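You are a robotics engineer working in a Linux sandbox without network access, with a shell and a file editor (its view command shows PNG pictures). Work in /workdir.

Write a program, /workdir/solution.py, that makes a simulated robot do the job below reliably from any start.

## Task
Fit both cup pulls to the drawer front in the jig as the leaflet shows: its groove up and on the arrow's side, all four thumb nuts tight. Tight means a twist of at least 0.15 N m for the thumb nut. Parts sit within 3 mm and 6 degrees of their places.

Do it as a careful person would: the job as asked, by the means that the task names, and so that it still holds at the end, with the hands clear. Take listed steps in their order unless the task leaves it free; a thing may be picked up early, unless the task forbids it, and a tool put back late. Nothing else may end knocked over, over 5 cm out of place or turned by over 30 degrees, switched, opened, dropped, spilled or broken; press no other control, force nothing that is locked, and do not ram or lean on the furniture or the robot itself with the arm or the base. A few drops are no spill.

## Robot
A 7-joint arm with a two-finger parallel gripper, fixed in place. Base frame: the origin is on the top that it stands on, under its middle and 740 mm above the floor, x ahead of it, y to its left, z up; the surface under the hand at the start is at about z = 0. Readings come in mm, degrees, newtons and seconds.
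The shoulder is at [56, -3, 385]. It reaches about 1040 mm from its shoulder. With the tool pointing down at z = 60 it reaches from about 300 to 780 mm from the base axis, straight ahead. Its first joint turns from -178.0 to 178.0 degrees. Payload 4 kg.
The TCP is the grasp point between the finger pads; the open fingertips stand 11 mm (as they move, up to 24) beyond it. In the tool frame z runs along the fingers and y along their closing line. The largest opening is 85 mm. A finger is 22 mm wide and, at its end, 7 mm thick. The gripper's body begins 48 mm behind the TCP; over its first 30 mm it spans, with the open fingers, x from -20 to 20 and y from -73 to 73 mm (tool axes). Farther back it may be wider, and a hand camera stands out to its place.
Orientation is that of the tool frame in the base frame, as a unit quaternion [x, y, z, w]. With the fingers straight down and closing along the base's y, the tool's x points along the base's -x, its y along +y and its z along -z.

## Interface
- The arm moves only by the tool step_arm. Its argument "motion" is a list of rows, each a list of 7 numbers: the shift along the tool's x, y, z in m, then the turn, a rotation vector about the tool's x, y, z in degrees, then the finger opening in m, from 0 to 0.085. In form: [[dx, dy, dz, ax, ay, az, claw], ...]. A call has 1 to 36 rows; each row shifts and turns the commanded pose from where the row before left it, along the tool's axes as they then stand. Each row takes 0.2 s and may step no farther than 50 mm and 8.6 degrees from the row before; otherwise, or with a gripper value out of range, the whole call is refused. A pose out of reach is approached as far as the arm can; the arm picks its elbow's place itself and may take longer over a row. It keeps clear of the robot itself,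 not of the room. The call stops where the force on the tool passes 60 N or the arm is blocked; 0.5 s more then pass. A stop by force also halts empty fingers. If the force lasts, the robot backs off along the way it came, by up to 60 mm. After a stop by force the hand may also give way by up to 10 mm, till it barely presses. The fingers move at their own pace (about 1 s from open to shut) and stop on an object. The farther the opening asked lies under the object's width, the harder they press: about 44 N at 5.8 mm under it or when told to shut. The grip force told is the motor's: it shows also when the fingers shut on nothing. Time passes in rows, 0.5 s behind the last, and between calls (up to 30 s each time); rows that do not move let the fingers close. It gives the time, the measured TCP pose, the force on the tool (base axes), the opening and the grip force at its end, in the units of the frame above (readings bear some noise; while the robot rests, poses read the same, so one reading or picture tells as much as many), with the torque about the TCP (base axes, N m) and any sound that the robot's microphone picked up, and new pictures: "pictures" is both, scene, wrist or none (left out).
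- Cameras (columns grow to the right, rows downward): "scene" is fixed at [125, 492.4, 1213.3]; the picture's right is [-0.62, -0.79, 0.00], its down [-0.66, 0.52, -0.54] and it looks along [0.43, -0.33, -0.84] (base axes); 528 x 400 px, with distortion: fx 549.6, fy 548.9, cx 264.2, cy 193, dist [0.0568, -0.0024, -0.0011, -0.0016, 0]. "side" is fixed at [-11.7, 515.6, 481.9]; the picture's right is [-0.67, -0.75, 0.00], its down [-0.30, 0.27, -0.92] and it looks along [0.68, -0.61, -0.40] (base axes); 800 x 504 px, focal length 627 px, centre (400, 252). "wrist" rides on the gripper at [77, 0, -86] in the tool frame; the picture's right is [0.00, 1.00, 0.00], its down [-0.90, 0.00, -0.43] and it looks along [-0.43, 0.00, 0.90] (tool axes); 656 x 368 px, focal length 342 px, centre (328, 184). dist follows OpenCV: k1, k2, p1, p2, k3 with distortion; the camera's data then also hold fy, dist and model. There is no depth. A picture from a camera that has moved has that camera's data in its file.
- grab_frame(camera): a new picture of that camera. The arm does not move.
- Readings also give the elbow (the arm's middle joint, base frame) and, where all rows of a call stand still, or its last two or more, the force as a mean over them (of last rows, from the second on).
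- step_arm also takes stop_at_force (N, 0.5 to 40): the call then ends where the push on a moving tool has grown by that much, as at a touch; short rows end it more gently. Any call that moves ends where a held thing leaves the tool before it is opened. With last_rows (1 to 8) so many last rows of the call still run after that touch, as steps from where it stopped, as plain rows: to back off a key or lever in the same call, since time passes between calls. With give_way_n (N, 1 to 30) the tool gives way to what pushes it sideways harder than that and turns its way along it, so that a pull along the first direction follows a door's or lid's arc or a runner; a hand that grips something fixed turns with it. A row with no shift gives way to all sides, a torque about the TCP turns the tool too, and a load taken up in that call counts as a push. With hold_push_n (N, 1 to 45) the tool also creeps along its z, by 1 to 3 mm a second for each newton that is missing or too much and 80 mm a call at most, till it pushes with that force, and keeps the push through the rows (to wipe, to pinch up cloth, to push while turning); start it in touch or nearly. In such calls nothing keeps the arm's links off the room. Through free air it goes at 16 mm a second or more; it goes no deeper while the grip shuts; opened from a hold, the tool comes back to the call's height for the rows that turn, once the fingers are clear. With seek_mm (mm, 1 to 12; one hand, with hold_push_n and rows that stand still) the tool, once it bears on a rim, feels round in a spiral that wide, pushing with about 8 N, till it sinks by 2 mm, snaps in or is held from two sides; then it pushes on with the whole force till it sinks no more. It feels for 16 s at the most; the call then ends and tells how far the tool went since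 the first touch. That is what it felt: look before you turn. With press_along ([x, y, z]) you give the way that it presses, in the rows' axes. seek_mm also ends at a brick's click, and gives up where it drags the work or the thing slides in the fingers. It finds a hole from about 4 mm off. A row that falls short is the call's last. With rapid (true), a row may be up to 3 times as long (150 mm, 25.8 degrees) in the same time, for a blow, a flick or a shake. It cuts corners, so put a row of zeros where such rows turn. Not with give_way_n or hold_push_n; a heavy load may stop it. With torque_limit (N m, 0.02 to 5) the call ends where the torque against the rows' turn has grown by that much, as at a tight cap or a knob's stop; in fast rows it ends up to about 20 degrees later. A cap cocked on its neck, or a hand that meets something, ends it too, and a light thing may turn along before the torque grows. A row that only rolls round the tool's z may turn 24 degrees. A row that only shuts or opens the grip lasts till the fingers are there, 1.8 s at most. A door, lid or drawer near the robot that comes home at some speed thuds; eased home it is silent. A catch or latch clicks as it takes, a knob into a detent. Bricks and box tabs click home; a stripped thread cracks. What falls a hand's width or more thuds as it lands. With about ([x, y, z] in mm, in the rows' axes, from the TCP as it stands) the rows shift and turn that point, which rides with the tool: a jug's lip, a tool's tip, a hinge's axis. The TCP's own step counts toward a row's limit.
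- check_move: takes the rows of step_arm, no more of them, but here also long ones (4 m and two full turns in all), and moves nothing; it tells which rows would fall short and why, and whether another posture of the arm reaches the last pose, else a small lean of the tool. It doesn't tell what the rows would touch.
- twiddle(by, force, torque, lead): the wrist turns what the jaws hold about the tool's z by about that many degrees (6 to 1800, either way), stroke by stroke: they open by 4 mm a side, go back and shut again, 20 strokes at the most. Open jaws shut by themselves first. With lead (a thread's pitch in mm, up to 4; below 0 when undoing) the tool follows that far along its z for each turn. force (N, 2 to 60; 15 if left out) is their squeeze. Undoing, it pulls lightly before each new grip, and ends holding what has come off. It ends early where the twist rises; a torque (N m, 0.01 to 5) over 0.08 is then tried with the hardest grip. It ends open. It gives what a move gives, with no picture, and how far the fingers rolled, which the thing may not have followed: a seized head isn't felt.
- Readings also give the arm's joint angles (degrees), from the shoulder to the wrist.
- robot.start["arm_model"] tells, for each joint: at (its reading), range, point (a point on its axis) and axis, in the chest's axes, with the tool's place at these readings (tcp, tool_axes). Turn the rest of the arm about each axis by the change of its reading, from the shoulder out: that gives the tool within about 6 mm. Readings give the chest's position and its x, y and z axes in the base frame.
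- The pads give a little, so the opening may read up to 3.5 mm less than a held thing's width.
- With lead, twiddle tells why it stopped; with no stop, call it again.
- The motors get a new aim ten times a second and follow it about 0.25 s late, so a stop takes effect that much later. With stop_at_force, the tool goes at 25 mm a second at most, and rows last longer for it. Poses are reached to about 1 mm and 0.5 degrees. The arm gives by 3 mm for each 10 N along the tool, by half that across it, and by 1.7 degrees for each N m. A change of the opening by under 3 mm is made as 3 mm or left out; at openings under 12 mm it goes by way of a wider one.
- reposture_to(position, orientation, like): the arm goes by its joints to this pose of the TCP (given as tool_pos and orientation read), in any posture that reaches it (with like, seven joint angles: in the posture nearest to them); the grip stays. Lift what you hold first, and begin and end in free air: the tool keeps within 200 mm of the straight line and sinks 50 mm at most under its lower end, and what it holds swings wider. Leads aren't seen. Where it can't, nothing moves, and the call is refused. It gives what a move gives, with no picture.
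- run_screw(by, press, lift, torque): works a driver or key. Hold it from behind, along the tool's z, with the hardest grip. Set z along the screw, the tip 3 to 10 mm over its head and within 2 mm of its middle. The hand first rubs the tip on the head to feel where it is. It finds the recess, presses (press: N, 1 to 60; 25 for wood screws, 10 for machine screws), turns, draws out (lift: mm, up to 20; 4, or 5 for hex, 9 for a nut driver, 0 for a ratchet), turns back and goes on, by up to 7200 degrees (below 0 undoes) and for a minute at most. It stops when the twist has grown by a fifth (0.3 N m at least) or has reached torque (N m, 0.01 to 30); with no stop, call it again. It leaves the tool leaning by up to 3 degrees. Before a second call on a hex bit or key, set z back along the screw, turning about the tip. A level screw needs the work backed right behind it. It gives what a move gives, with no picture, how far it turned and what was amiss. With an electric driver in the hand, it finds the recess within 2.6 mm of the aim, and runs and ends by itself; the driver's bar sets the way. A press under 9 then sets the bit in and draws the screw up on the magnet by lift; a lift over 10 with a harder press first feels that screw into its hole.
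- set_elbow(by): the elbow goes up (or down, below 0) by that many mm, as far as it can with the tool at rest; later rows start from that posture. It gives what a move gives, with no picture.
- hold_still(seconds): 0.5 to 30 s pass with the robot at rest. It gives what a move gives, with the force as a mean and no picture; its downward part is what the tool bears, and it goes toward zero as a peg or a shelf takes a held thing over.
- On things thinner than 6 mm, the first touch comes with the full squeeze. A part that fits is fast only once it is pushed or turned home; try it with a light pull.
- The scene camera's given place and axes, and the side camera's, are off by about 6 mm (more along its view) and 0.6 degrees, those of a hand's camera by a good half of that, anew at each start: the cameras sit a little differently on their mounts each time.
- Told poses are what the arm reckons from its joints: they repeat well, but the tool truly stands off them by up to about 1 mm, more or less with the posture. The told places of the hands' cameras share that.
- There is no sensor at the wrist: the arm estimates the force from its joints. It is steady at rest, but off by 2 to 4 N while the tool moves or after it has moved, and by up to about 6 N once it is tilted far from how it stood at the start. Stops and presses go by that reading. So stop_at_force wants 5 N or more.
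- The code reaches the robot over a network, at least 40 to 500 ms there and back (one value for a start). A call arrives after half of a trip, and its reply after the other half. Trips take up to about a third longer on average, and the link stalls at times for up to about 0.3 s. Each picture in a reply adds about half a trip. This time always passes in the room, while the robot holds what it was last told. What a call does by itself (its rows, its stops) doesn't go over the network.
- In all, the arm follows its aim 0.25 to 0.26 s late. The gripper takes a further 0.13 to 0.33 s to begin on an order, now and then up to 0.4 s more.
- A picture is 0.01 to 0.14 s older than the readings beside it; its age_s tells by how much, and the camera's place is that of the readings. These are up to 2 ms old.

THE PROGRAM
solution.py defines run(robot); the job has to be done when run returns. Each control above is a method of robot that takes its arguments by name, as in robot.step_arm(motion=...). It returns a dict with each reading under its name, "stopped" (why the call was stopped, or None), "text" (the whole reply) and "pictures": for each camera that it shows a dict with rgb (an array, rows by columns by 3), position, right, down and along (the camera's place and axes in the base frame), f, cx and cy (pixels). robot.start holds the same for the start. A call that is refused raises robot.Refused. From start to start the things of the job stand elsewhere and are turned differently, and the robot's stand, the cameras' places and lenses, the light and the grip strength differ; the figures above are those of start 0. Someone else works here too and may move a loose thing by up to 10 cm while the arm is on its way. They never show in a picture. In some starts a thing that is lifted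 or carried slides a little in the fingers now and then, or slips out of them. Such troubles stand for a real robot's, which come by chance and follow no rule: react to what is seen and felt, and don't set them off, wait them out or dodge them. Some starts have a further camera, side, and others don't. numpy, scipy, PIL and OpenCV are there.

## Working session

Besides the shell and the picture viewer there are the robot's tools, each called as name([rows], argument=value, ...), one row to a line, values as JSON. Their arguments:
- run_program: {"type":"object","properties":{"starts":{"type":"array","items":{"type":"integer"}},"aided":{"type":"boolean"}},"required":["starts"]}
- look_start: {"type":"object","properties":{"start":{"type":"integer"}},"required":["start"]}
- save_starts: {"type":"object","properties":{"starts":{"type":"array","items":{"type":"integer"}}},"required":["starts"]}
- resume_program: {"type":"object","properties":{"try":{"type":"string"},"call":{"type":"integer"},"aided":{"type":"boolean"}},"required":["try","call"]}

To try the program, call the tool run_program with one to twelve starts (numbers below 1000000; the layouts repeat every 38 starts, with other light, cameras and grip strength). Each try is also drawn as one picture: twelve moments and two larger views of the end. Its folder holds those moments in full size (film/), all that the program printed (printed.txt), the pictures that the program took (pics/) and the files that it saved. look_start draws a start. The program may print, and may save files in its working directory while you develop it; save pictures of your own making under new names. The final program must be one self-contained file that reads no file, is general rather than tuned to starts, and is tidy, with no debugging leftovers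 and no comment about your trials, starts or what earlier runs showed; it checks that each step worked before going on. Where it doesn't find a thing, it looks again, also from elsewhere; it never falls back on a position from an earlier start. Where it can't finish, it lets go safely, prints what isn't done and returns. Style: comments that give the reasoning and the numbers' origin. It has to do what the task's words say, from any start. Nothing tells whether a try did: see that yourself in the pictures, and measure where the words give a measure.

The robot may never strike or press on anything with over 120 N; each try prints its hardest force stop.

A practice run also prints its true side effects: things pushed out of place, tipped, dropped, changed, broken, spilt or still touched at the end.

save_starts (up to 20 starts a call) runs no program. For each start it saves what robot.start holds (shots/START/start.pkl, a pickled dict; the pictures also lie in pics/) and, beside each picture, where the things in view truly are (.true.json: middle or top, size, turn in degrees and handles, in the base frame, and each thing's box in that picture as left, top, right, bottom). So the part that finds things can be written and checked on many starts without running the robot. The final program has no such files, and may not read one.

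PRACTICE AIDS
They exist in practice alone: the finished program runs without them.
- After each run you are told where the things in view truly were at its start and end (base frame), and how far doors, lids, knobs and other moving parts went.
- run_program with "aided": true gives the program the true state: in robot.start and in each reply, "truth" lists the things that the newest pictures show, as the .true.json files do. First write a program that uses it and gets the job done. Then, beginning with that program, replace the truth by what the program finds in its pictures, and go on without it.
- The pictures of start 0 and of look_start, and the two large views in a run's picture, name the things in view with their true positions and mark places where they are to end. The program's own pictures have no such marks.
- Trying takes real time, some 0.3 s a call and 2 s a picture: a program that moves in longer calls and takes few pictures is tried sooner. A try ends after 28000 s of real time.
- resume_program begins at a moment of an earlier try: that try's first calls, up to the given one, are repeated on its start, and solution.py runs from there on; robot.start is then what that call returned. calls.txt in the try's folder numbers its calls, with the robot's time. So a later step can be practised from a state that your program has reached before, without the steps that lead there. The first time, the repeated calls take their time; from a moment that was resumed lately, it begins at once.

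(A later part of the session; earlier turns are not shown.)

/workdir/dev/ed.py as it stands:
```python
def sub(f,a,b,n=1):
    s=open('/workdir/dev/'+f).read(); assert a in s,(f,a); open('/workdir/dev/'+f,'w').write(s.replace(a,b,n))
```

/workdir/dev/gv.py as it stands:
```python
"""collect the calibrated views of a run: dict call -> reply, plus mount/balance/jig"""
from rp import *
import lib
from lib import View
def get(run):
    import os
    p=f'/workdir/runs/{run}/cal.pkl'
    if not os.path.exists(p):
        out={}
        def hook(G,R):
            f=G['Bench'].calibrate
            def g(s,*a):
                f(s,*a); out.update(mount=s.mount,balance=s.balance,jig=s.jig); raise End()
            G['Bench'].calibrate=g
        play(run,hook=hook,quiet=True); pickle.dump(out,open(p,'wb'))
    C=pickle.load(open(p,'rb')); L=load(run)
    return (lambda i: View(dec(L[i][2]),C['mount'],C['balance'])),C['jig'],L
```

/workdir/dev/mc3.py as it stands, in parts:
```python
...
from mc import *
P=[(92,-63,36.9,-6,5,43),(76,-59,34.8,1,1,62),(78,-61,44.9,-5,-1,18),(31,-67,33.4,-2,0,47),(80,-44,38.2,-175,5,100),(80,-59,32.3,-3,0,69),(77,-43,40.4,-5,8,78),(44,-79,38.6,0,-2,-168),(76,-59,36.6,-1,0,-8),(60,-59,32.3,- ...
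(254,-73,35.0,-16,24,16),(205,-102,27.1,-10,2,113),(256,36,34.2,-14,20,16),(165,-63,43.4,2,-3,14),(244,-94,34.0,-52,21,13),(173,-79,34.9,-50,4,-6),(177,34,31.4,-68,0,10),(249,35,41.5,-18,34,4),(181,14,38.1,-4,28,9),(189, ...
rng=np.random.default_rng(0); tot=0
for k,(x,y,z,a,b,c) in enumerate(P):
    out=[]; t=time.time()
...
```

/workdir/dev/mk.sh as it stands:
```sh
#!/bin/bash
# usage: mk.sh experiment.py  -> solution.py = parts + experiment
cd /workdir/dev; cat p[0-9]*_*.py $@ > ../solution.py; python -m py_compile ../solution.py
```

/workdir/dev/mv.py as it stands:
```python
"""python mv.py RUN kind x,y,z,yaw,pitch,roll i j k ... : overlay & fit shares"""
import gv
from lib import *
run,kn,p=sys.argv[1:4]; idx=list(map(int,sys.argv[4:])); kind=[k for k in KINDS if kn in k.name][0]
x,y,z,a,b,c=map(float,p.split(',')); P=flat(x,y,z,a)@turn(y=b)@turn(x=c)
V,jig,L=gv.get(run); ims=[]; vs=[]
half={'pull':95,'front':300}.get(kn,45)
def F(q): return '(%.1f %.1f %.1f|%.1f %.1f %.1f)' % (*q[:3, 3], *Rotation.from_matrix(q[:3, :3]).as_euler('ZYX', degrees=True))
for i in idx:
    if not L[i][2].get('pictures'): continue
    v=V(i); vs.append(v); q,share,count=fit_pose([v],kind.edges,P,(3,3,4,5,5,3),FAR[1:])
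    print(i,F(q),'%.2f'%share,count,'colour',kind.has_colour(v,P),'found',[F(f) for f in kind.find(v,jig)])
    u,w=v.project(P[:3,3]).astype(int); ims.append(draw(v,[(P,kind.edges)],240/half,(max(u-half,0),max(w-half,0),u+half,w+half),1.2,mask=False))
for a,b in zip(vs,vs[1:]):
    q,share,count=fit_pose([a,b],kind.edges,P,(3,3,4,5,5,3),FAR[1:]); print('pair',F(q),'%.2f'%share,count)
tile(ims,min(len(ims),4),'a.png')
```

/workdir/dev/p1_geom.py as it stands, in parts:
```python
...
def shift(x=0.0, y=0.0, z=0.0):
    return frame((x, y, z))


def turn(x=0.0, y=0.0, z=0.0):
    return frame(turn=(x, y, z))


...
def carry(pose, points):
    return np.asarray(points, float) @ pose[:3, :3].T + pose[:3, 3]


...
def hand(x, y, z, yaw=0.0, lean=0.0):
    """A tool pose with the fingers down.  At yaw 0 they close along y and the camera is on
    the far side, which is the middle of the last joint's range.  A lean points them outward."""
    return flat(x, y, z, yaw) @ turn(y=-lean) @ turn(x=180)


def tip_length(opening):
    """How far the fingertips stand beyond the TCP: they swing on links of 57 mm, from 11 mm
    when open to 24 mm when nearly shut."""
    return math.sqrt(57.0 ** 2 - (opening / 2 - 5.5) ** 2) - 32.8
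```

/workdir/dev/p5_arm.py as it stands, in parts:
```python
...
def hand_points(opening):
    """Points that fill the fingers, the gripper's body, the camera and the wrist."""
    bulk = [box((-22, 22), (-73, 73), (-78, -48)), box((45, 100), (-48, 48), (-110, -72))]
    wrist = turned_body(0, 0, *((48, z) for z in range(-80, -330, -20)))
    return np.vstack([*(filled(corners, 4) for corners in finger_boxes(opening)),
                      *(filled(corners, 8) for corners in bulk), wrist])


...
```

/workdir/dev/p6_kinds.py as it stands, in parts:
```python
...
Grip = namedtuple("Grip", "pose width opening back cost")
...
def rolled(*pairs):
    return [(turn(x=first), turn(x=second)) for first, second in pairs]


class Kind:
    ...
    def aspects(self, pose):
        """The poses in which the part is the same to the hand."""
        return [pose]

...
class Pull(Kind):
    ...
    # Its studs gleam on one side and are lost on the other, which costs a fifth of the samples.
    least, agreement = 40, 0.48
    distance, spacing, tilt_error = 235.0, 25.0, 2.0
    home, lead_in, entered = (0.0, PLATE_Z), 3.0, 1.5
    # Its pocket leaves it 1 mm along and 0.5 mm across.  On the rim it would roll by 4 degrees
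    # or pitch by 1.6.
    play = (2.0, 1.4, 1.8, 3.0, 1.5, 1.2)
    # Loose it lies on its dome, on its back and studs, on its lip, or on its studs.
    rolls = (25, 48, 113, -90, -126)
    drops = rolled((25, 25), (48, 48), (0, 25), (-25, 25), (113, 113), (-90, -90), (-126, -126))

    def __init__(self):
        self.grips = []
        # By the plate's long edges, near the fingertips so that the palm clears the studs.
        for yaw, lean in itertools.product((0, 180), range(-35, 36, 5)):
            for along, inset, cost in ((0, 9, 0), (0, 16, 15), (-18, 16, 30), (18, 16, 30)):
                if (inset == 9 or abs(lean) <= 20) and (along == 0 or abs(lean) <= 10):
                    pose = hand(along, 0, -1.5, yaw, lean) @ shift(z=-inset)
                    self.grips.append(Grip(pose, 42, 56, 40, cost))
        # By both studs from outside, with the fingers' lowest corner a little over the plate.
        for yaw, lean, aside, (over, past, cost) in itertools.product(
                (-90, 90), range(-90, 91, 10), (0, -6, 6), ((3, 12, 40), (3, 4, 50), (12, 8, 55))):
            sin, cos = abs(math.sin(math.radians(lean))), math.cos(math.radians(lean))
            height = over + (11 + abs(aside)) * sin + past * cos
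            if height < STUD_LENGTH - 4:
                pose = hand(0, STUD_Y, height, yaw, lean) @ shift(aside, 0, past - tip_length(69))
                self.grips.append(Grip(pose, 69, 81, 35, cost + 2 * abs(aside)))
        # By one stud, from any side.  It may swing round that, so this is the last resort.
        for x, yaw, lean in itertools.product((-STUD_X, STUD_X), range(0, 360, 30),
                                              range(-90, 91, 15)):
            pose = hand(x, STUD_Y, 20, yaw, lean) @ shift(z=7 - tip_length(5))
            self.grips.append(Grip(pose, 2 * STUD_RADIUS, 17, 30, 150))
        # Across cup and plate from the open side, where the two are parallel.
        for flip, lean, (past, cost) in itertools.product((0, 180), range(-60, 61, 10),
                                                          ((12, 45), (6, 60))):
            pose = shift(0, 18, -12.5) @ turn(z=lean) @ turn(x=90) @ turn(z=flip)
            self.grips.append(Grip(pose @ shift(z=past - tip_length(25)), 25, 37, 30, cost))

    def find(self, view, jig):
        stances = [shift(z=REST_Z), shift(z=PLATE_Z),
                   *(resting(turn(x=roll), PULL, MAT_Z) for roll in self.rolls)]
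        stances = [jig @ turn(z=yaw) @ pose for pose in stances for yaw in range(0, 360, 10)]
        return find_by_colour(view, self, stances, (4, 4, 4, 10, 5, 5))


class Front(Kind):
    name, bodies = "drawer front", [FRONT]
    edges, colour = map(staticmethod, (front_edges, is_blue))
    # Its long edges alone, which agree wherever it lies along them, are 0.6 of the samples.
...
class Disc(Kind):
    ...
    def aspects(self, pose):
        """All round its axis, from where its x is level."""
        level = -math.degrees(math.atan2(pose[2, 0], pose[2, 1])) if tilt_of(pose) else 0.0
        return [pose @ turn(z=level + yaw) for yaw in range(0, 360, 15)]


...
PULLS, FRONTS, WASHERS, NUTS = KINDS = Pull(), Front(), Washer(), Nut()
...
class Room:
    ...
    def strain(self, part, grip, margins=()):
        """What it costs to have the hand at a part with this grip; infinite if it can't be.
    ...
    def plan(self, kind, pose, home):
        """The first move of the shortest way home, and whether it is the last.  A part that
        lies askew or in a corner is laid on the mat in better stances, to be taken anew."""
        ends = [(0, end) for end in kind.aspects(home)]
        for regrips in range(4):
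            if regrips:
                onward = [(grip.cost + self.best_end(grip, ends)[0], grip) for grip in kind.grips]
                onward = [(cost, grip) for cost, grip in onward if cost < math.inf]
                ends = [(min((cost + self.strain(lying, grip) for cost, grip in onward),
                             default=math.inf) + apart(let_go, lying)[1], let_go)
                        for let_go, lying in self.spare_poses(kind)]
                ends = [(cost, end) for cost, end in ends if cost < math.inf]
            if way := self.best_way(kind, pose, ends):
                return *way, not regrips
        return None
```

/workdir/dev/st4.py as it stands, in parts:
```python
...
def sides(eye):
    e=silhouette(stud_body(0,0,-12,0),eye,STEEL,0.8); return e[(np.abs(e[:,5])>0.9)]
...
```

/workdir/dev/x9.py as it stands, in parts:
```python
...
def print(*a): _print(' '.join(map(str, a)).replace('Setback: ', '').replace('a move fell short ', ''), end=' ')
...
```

```bash
pkill -f mc3.py; cd /workdir/dev; python mv.py 034_start22 pull 729.9,-83.8,38.2,-175.3,5.4,100.1 55 56 57 62 63 64 65 72; cp ../v/a.png ../v/b.png; python mv.py 034_start22 pull 731,-88,41,5,-5,81 55 56 57 62 63 64 65
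```

```text
55 (730.3 -83.9 38.1|-175.1 5.5 100.0) 0.43 66 colour True found []
56 (730.4 -83.6 37.6|-170.5 4.7 106.0) 0.15 35 colour False found ['(723.3 -40.3 51.6|-0.6 1.0 -0.4)', '(725.6 -86.9 29.2|6.0 -6.6 99.8)']
57 (730.0 -84.4 39.3|-175.2 5.4 99.8) 0.50 92 colour True found []
62 (730.1 -84.1 39.1|-175.2 5.1 99.8) 0.55 99 colour True found []
63 (729.4 -88.3 39.8|-174.7 4.8 104.7) 0.26 67 colour False found ['(724.7 -39.4 54.7|0.2 -0.2 0.1)']
64 (732.5 -83.8 37.7|-174.7 4.7 98.9) 0.45 88 colour True found ['(724.6 -38.8 54.6|-0.1 -1.1 1.4)']
65 (729.9 -84.7 39.6|-175.2 5.4 99.5) 0.43 80 colour True found []
72 (728.4 -84.6 40.2|-176.4 2.2 105.2) 0.19 26 colour True found ['(725.4 -40.8 58.3|-0.8 -1.3 -4.3)']
pair (731.4 -83.4 38.3|-173.4 2.3 98.8) 0.20 75
pair (730.6 -85.2 41.7|-175.1 4.3 99.0) 0.28 116
pair (730.1 -84.3 39.3|-175.2 5.4 99.8) 0.53 193
pair (730.4 -85.3 41.9|-175.0 4.6 99.4) 0.33 145
pair (730.6 -85.2 42.4|-174.9 4.5 99.2) 0.29 132
pair (730.1 -85.0 40.5|-175.3 5.6 99.0) 0.35 134
pair (729.9 -84.7 39.5|-175.2 5.5 99.5) 0.25 90
55 (731.6 -91.2 46.7|1.5 -9.8 70.5) 0.48 105 colour True found []
56 (730.6 -87.9 41.8|5.1 -4.4 82.2) 0.49 90 colour True found ['(723.3 -40.3 51.6|-0.6 1.0 -0.4)', '(725.6 -86.9 29.2|6.0 -6.6 99.8)']
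57 (730.3 -87.5 38.9|4.9 -4.6 81.7) 0.57 144 colour True found []
62 (730.3 -87.1 39.0|4.9 -5.0 80.9) 0.61 154 colour True found []
63 (731.2 -88.0 42.8|5.3 -5.1 81.2) 0.49 106 colour True found ['(724.7 -39.4 54.7|0.2 -0.2 0.1)']
64 (731.7 -89.8 42.5|5.9 -3.2 72.3) 0.51 128 colour True found ['(724.6 -38.8 54.6|-0.1 -1.1 1.4)']
65 (730.0 -87.2 38.8|5.2 -4.3 80.6) 0.58 146 colour True found []
pair (731.7 -88.2 41.1|4.9 -4.2 82.1) 0.52 212
pair (730.7 -88.3 40.7|5.0 -4.2 82.4) 0.54 234
pair (730.3 -87.3 39.1|4.9 -4.9 81.1) 0.59 300
pair (730.7 -88.3 41.3|5.0 -4.6 81.9) 0.52 247
pair (730.8 -88.3 41.6|5.2 -4.6 81.7) 0.51 243
pair (731.5 -90.2 42.1|4.7 -5.6 73.4) 0.40 202
```

View /workdir/v/b.png

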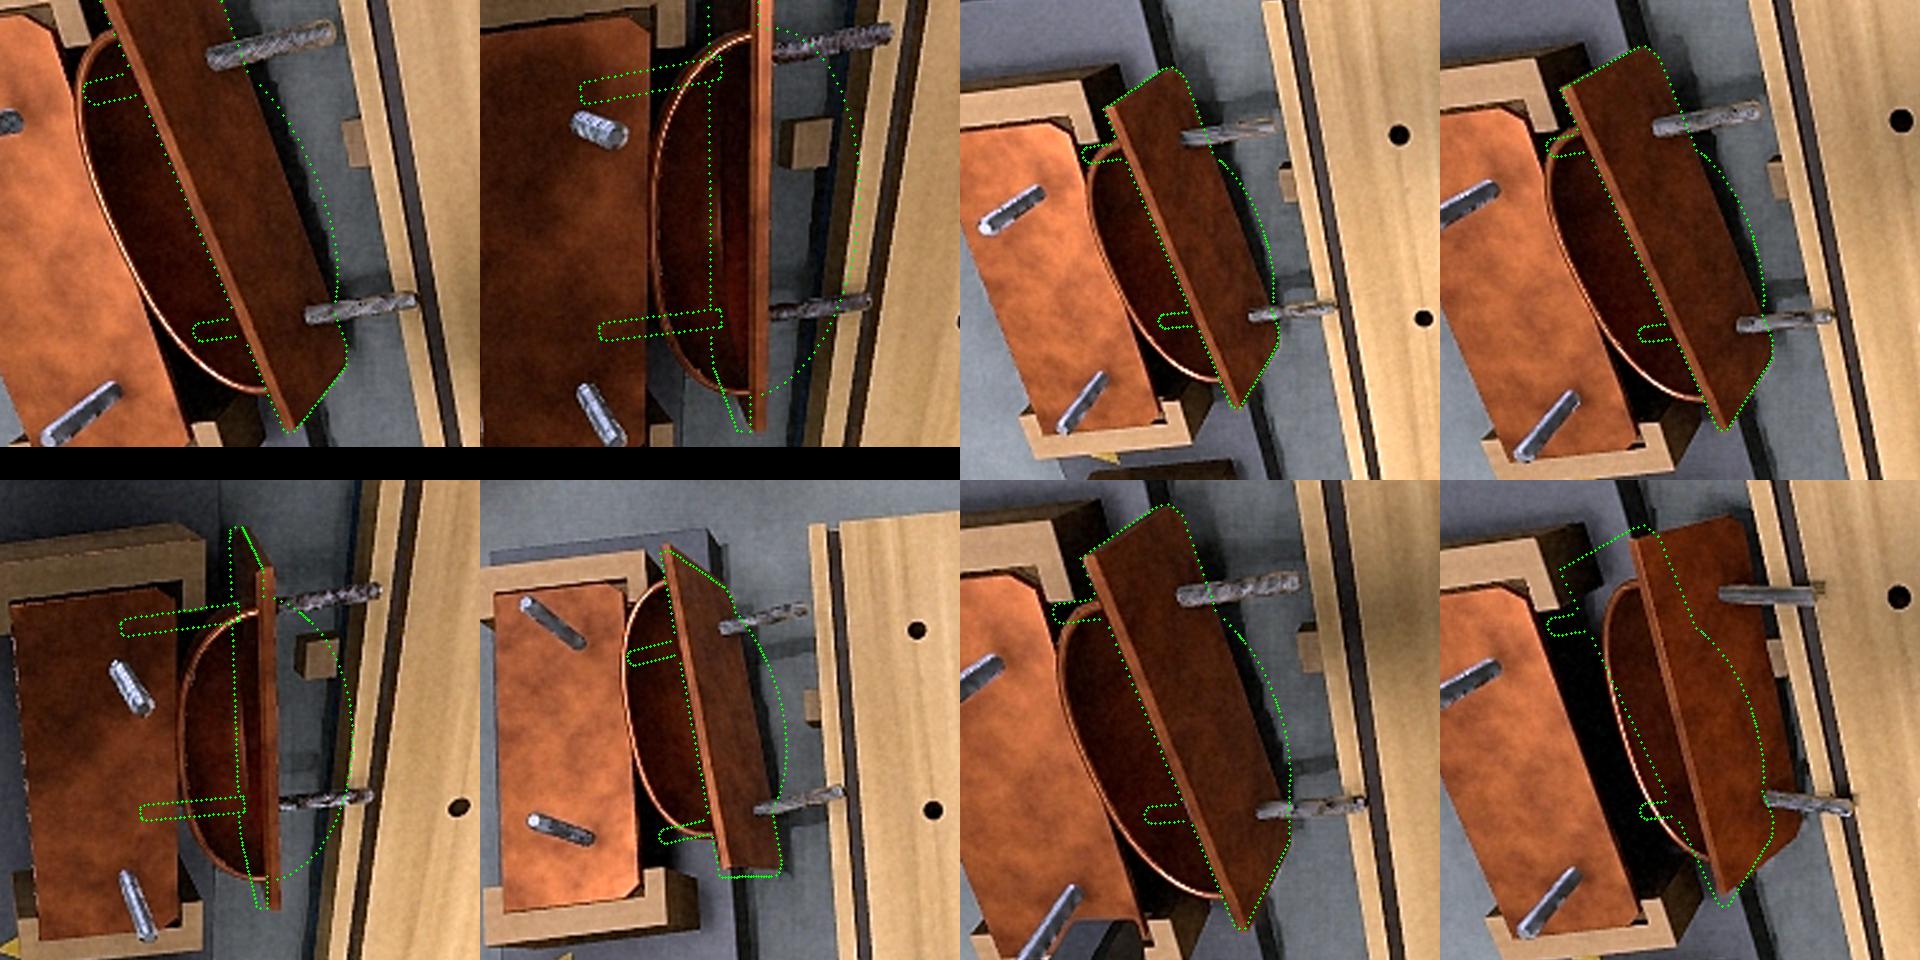

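```bash
cd /workdir/dev; cat > /tmp/e.py <<'E'
from ed import sub
f='p6_kinds.py'
sub(f,'''    rolls = (25, 48, 113, -90, -126)
    drops = rolled((25, 25), (48, 48), (0, 25), (-25, 25), (113, 113), (-90, -90), (-126, -126))
''','''    drops = rolled((25, 25), (48, 48), (0, 25), (-25, 25), (113, 113), (-90, -90), (-126, -126),
                   (-140, -126))
    # Propped against something it takes other turns as well.
    rolls = (25, 48, 75, 113, 180, -90, -126)
''')
sub(f,'''        for yaw, lean in itertools.product((0, 180), range(-35, 36, 5)):
            for along, inset, cost in ((0, 9, 0), (0, 16, 15), (-18, 16, 30), (18, 16, 30)):
                if (inset == 9 or abs(lean) <= 20) and (along == 0 or abs(lean) <= 10):
                    pose = hand(along, 0, -1.5, yaw, lean) @ shift(z=-inset)
                    self.grips.append(Grip(pose, 42, 56, 40, cost))
''','''        for leans, along, inset, cost in (
                (range(-35, 36, 5), 0, 9, 0), (range(45, 316, 15), 0, 9, 45),
                (range(-20, 21, 5), 0, 16, 15), *(((-10, 0, 10), x, 16, 30) for x in (-18, 18))):
            for yaw, lean in itertools.product((0, 180), leans):
                pose = hand(along, 0, -1.5, yaw, lean) @ shift(z=-inset)
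                self.grips.append(Grip(pose, 42, 56, 40, cost))
''')
sub(f,'''            self.grips.append(Grip(pose @ shift(z=past - tip_length(25)), 25, 37, 30, cost))
''','''            self.grips.append(Grip(pose @ shift(z=past - tip_length(25)), 25, 37, 30, cost))
        # By the faces of either end of the plate, with the fingers just clear of the cup.
        for side, flip, lean in itertools.product((1, -1), (0, 180), range(-90, 91, 15)):
            sin = math.sin(math.radians(lean))
            pose = (shift(side * (45 + 11 * abs(sin)), 7 * sin, -1.5) @ turn(z=side * (lean - 90))
                    @ turn(x=90) @ turn(z=flip))
            self.grips.append(Grip(pose @ shift(z=-tip_length(3)), 3, 14, 30, 160))

    def lookalikes(self, pose):
        """Its plate, which is most of its outline, is the same from both sides."""
        return [pose, pose @ shift(z=-3) @ turn(y=180)]
''')
sub(f,'''        ends = [(0, end) for end in kind.aspects(home)]
''','''        if all(self.strain(part, grip) == math.inf
               for grip in kind.grips for part in kind.aspects(pose)):
            return None
        ends = [(0, end) for end in kind.aspects(home)]
''')
E
PYTHONPATH=.:$PYTHONPATH python /tmp/e.py; cat > /tmp/c.py <<'E'
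from lib import *
from scipy.spatial import Delaunay
# self-collision of hand with the pull for each grip
hulls=[Delaunay(b) for b in PULLS.bodies]
bad=Counter()
for g in PULLS.grips:
    pts=np.vstack([carry(g.pose@shift(z=-b),hand_points(round(g.width)+2 if b==0 else g.opening)) for b in (0,1,10,20)])
    n=[int((h.find_simplex(pts)>=0).sum()) for h in hulls]
    if sum(n): bad[(g.width,g.cost,tuple(np.sign(n)))]+=1
print(bad,len(PULLS.grips))
for g in PULLS.grips:
    if g.width==3: print(carry(g.pose,(0,0,tip_length(3))),g.pose[:3,2]) if abs(g.pose[1,2])>.99 or abs(g.pose[0,2])>.99 else 0
E
PYTHONPATH=.:$PYTHONPATH python /tmp/c.py; sed -i 's/(80,-44,38.2,-175,5,100)/(80,-47,39,5,-5,81)/' mc3.py; timeout 550 python mc3.py
```

```text
Counter({(42, 45, (np.int64(1), np.int64(0), np.int64(0), np.int64(0))): 20, (5.0, 150, (np.int64(0), np.int64(0), np.int64(0), np.int64(1))): 8, (5.0, 150, (np.int64(0), np.int64(0), np.int64(1), np.int64(0))): 8, (5.0, 150, (np.int64(1), np.int64(0), np.int64(0), np.int64(0))): 4, (5.0, 150, (np.int64(1), np.int64(0), np.int64(0), np.int64(1))): 4, (5.0, 150, (np.int64(1), np.int64(0), np.int64(1), np.int64(0))): 4, (25, 45, (np.int64(1), np.int64(0), np.int64(0), np.int64(0))): 4, (25, 60, (np.int64(1), np.int64(0), np.int64(0), np.int64(0))): 4}) 808
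[56.  -7.  -1.5] [-0.  1.  0.]
[45.   0.  -1.5] [-1. -0.  0.]
[56.   7.  -1.5] [ 0. -1.  0.]
[56.  -7.  -1.5] [-0.  1.  0.]
[45.   0.  -1.5] [-1. -0.  0.]
[56.   7.  -1.5] [ 0. -1.  0.]
[-56.   -7.   -1.5] [0. 1. 0.]
[-45.    0.   -1.5] [ 1. -0.  0.]
[-56.    7.   -1.5] [ 0. -1.  0.]
[-56.   -7.   -1.5] [0. 1. 0.]
[-45.    0.   -1.5] [ 1. -0.  0.]
[-56.    7.   -1.5] [ 0. -1.  0.]
(92, -63, 36.9, -6, 5, 43) L69 L69 L69 L5 L69 L5 0s
(76, -59, 34.8, 1, 1, 62) p69 p3 p69 p69 L69 p69 5s
(78, -61, 44.9, -5, -1, 18) L69 L69 L69 L69 L69 L69 0s
(31, -67, 33.4, -2, 0, 47) L69 L69 L69 L69 L69 L69 0s
(80, -47, 39, 5, -5, 81) p25 p3 p25 p3 p3 ---- 5s
(80, -59, 32.3, -3, 0, 69) p25 ---- p25 ---- p3 ---- 3s
(77, -43, 40.4, -5, 8, 78) L5 L69 L69 L5 L5 L69 0s
(44, -79, 38.6, 0, -2, -168) ---- ---- ---- ---- ---- ---- 0s
(76, -59, 36.6, -1, 0, -8) L69 L69 L69 L69 L69 L69 0s
(60, -59, 32.3, -3, 0, 80) p25 p3 p3 p3 p3 p3 7s
(254, -73, 35.0, -16, 24, 16) L42 L42 L42 L42 L42 L42 0s
(205, -102, 27.1, -10, 2, 113) p25 p25 p25 p25 p25 p25 7s
(256, 36, 34.2, -14, 20, 16) L42 L42 L42 L42 L5 L5 0s
(165, -63, 43.4, 2, -3, 14) L42 L42 L42 L42 L42 L42 0s
(244, -94, 34.0, -52, 21, 13) L42 L42 L42 L42 L42 L5 0s
(173, -79, 34.9, -50, 4, -6) L69 L69 L69 L69 L69 L69 0s
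(177, 34, 31.4, -68, 0, 10) L69 L69 L69 L69 L69 L69 0s
(249, 35, 41.5, -18, 34, 4) L5 ---- ---- ---- ---- ---- 37s
(181, 14, 38.1, -4, 28, 9) L42 L42 L42 L42 L42 L42 0s
(189, -2, 34.7, 2, 19, 19) L42 L42 L5 L42 L42 L42 0s
(91, 70, 26, -2, -1, -132) p3 p3 p69 p3 p3 p69 10s
(60, 66, 26, -2, -1, -90) L5 L69 L69 L69 L5 L69 0s
(60, 58, 27, 0, 0, 113) p25 p25 p25 p25 p25 p25 7s
0.8913043478260869 808
```

```bash
cd /workdir/dev; cat > /tmp/e.py <<'E'
from ed import sub
f='p6_kinds.py'
sub(f,'''    drops = rolled((25, 25), (48, 48), (0, 25), (-25, 25), (113, 113), (-90, -90), (-126, -126),
                   (-140, -126))
''','''    drops = [*rolled((25, 25), (48, 48), (0, 25), (-25, 25), (113, 113), (-90, -90), (-126, -126),
                     (-140, -126)), *((turn(y=pitch), turn(x=25)) for pitch in (20, -20))]
''')
sub(f,'''        for leans, along, inset, cost in (
                (range(-35, 36, 5), 0, 9, 0), (range(45, 316, 15), 0, 9, 45),
                (range(-20, 21, 5), 0, 16, 15), *(((-10, 0, 10), x, 16, 30) for x in (-18, 18))):
            for yaw, lean in itertools.product((0, 180), leans):
                pose = hand(along, 0, -1.5, yaw, lean) @ shift(z=-inset)
                self.grips.append(Grip(pose, 42, 56, 40, cost))
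''','''        # Where the hand leans far, it takes the end next to it.
        for leans, along, inset, cost in (
                (range(-35, 36, 5), 0, 9, 0), (range(-20, 21, 5), 0, 16, 15),
                ((-10, 0, 10), -18, 16, 30), ((-10, 0, 10), 18, 16, 30), ((180,), 0, 20, 60),
                (range(45, 150, 10), -22, 9, 45), (range(-145, -40, 10), 22, 9, 45)):
            for yaw, lean in itertools.product((0, 180), leans):
                pose = turn(z=yaw) @ hand(along, 0, -1.5, lean=lean) @ shift(z=-inset)
                self.grips.append(Grip(pose, 42, 56, 40, cost))
''')
E
PYTHONPATH=.:$PYTHONPATH python /tmp/e.py; PYTHONPATH=.:$PYTHONPATH python /tmp/c.py | head -1; sed -i 's/^for k,(x,y,z,a,b,c) in enumerate(P):/for k,(x,y,z,a,b,c) in enumerate(P):\n    if sys.argv[1:] and str(k) not in sys.argv: continue/' mc3.py; timeout 550 python mc3.py 5 7 10 12 14 17 18
```

```text
Counter({(42, 45, (np.int64(1), np.int64(0), np.int64(0), np.int64(0))): 8, (5.0, 150, (np.int64(0), np.int64(0), np.int64(0), np.int64(1))): 8, (5.0, 150, (np.int64(0), np.int64(0), np.int64(1), np.int64(0))): 8, (5.0, 150, (np.int64(1), np.int64(0), np.int64(0), np.int64(0))): 4, (5.0, 150, (np.int64(1), np.int64(0), np.int64(0), np.int64(1))): 4, (5.0, 150, (np.int64(1), np.int64(0), np.int64(1), np.int64(0))): 4, (25, 45, (np.int64(1), np.int64(0), np.int64(0), np.int64(0))): 4, (25, 60, (np.int64(1), np.int64(0), np.int64(0), np.int64(0))): 4}) 816
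(80, -59, 32.3, -3, 0, 69) p25 ---- p3 ---- p3 ---- 5s
(44, -79, 38.6, 0, -2, -168) ---- ---- ---- ---- ---- ---- 0s
(254, -73, 35.0, -16, 24, 16) L42 L5 L42 L5 L5 L42 0s
(256, 36, 34.2, -14, 20, 16) L5 L5 L42 L42 L5 L5 0s
(244, -94, 34.0, -52, 21, 13) L42 L42 L42 L5 L42 L5 0s
(249, 35, 41.5, -18, 34, 4) L5 p42 p42 p42 L5 p42 6s
(181, 14, 38.1, -4, 28, 9) L42 L42 L5 L5 L42 L5 0s
0.23913043478260868 816
```

```bash
cd /workdir/dev; cat > /tmp/e.py <<'E'
from ed import sub
f='p6_kinds.py'
sub(f,'''                (range(-35, 36, 5), 0, 9, 0), (range(-20, 21, 5), 0, 16, 15),
                ((-10, 0, 10), -18, 16, 30), ((-10, 0, 10), 18, 16, 30), ((180,), 0, 20, 60),
                (range(45, 150, 10), -22, 9, 45), (range(-145, -40, 10), 22, 9, 45)):
''','''                (range(-45, 46, 5), 0, 9, 0), (range(-20, 21, 5), 0, 16, 15),
                ((-10, 0, 10), -18, 16, 30), ((-10, 0, 10), 18, 16, 30), ((180,), 0, 20, 60),
                (range(50, 141, 10), -24, 9, 45), (range(-140, -49, 10), 24, 9, 45)):
''')
E
PYTHONPATH=.:$PYTHONPATH python /tmp/e.py; PYTHONPATH=.:$PYTHONPATH python /tmp/c.py | head -1; timeout 550 python mc3.py 10 12 14 17 18; ./mk.sh xl.py; awk 'length>100{print FILENAME": "FNR}' p[0-9]*_*.py
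```

```text
Counter({(5.0, 150, (np.int64(0), np.int64(0), np.int64(0), np.int64(1))): 8, (5.0, 150, (np.int64(0), np.int64(0), np.int64(1), np.int64(0))): 8, (5.0, 150, (np.int64(1), np.int64(0), np.int64(0), np.int64(0))): 4, (5.0, 150, (np.int64(1), np.int64(0), np.int64(0), np.int64(1))): 4, (5.0, 150, (np.int64(1), np.int64(0), np.int64(1), np.int64(0))): 4, (25, 45, (np.int64(1), np.int64(0), np.int64(0), np.int64(0))): 4, (25, 60, (np.int64(1), np.int64(0), np.int64(0), np.int64(0))): 4}) 820
(254, -73, 35.0, -16, 24, 16) L42 L42 L42 L42 L42 L5 0s
(256, 36, 34.2, -14, 20, 16) L42 L42 L5 L42 L42 L5 0s
(244, -94, 34.0, -52, 21, 13) L42 L42 L42 L42 L42 L42 0s
(249, 35, 41.5, -18, 34, 4) L5 p42 p42 p42 p42 p42 7s
(181, 14, 38.1, -4, 28, 9) L42 L42 L42 L42 L42 L42 0s
0.21739130434782608 820
```

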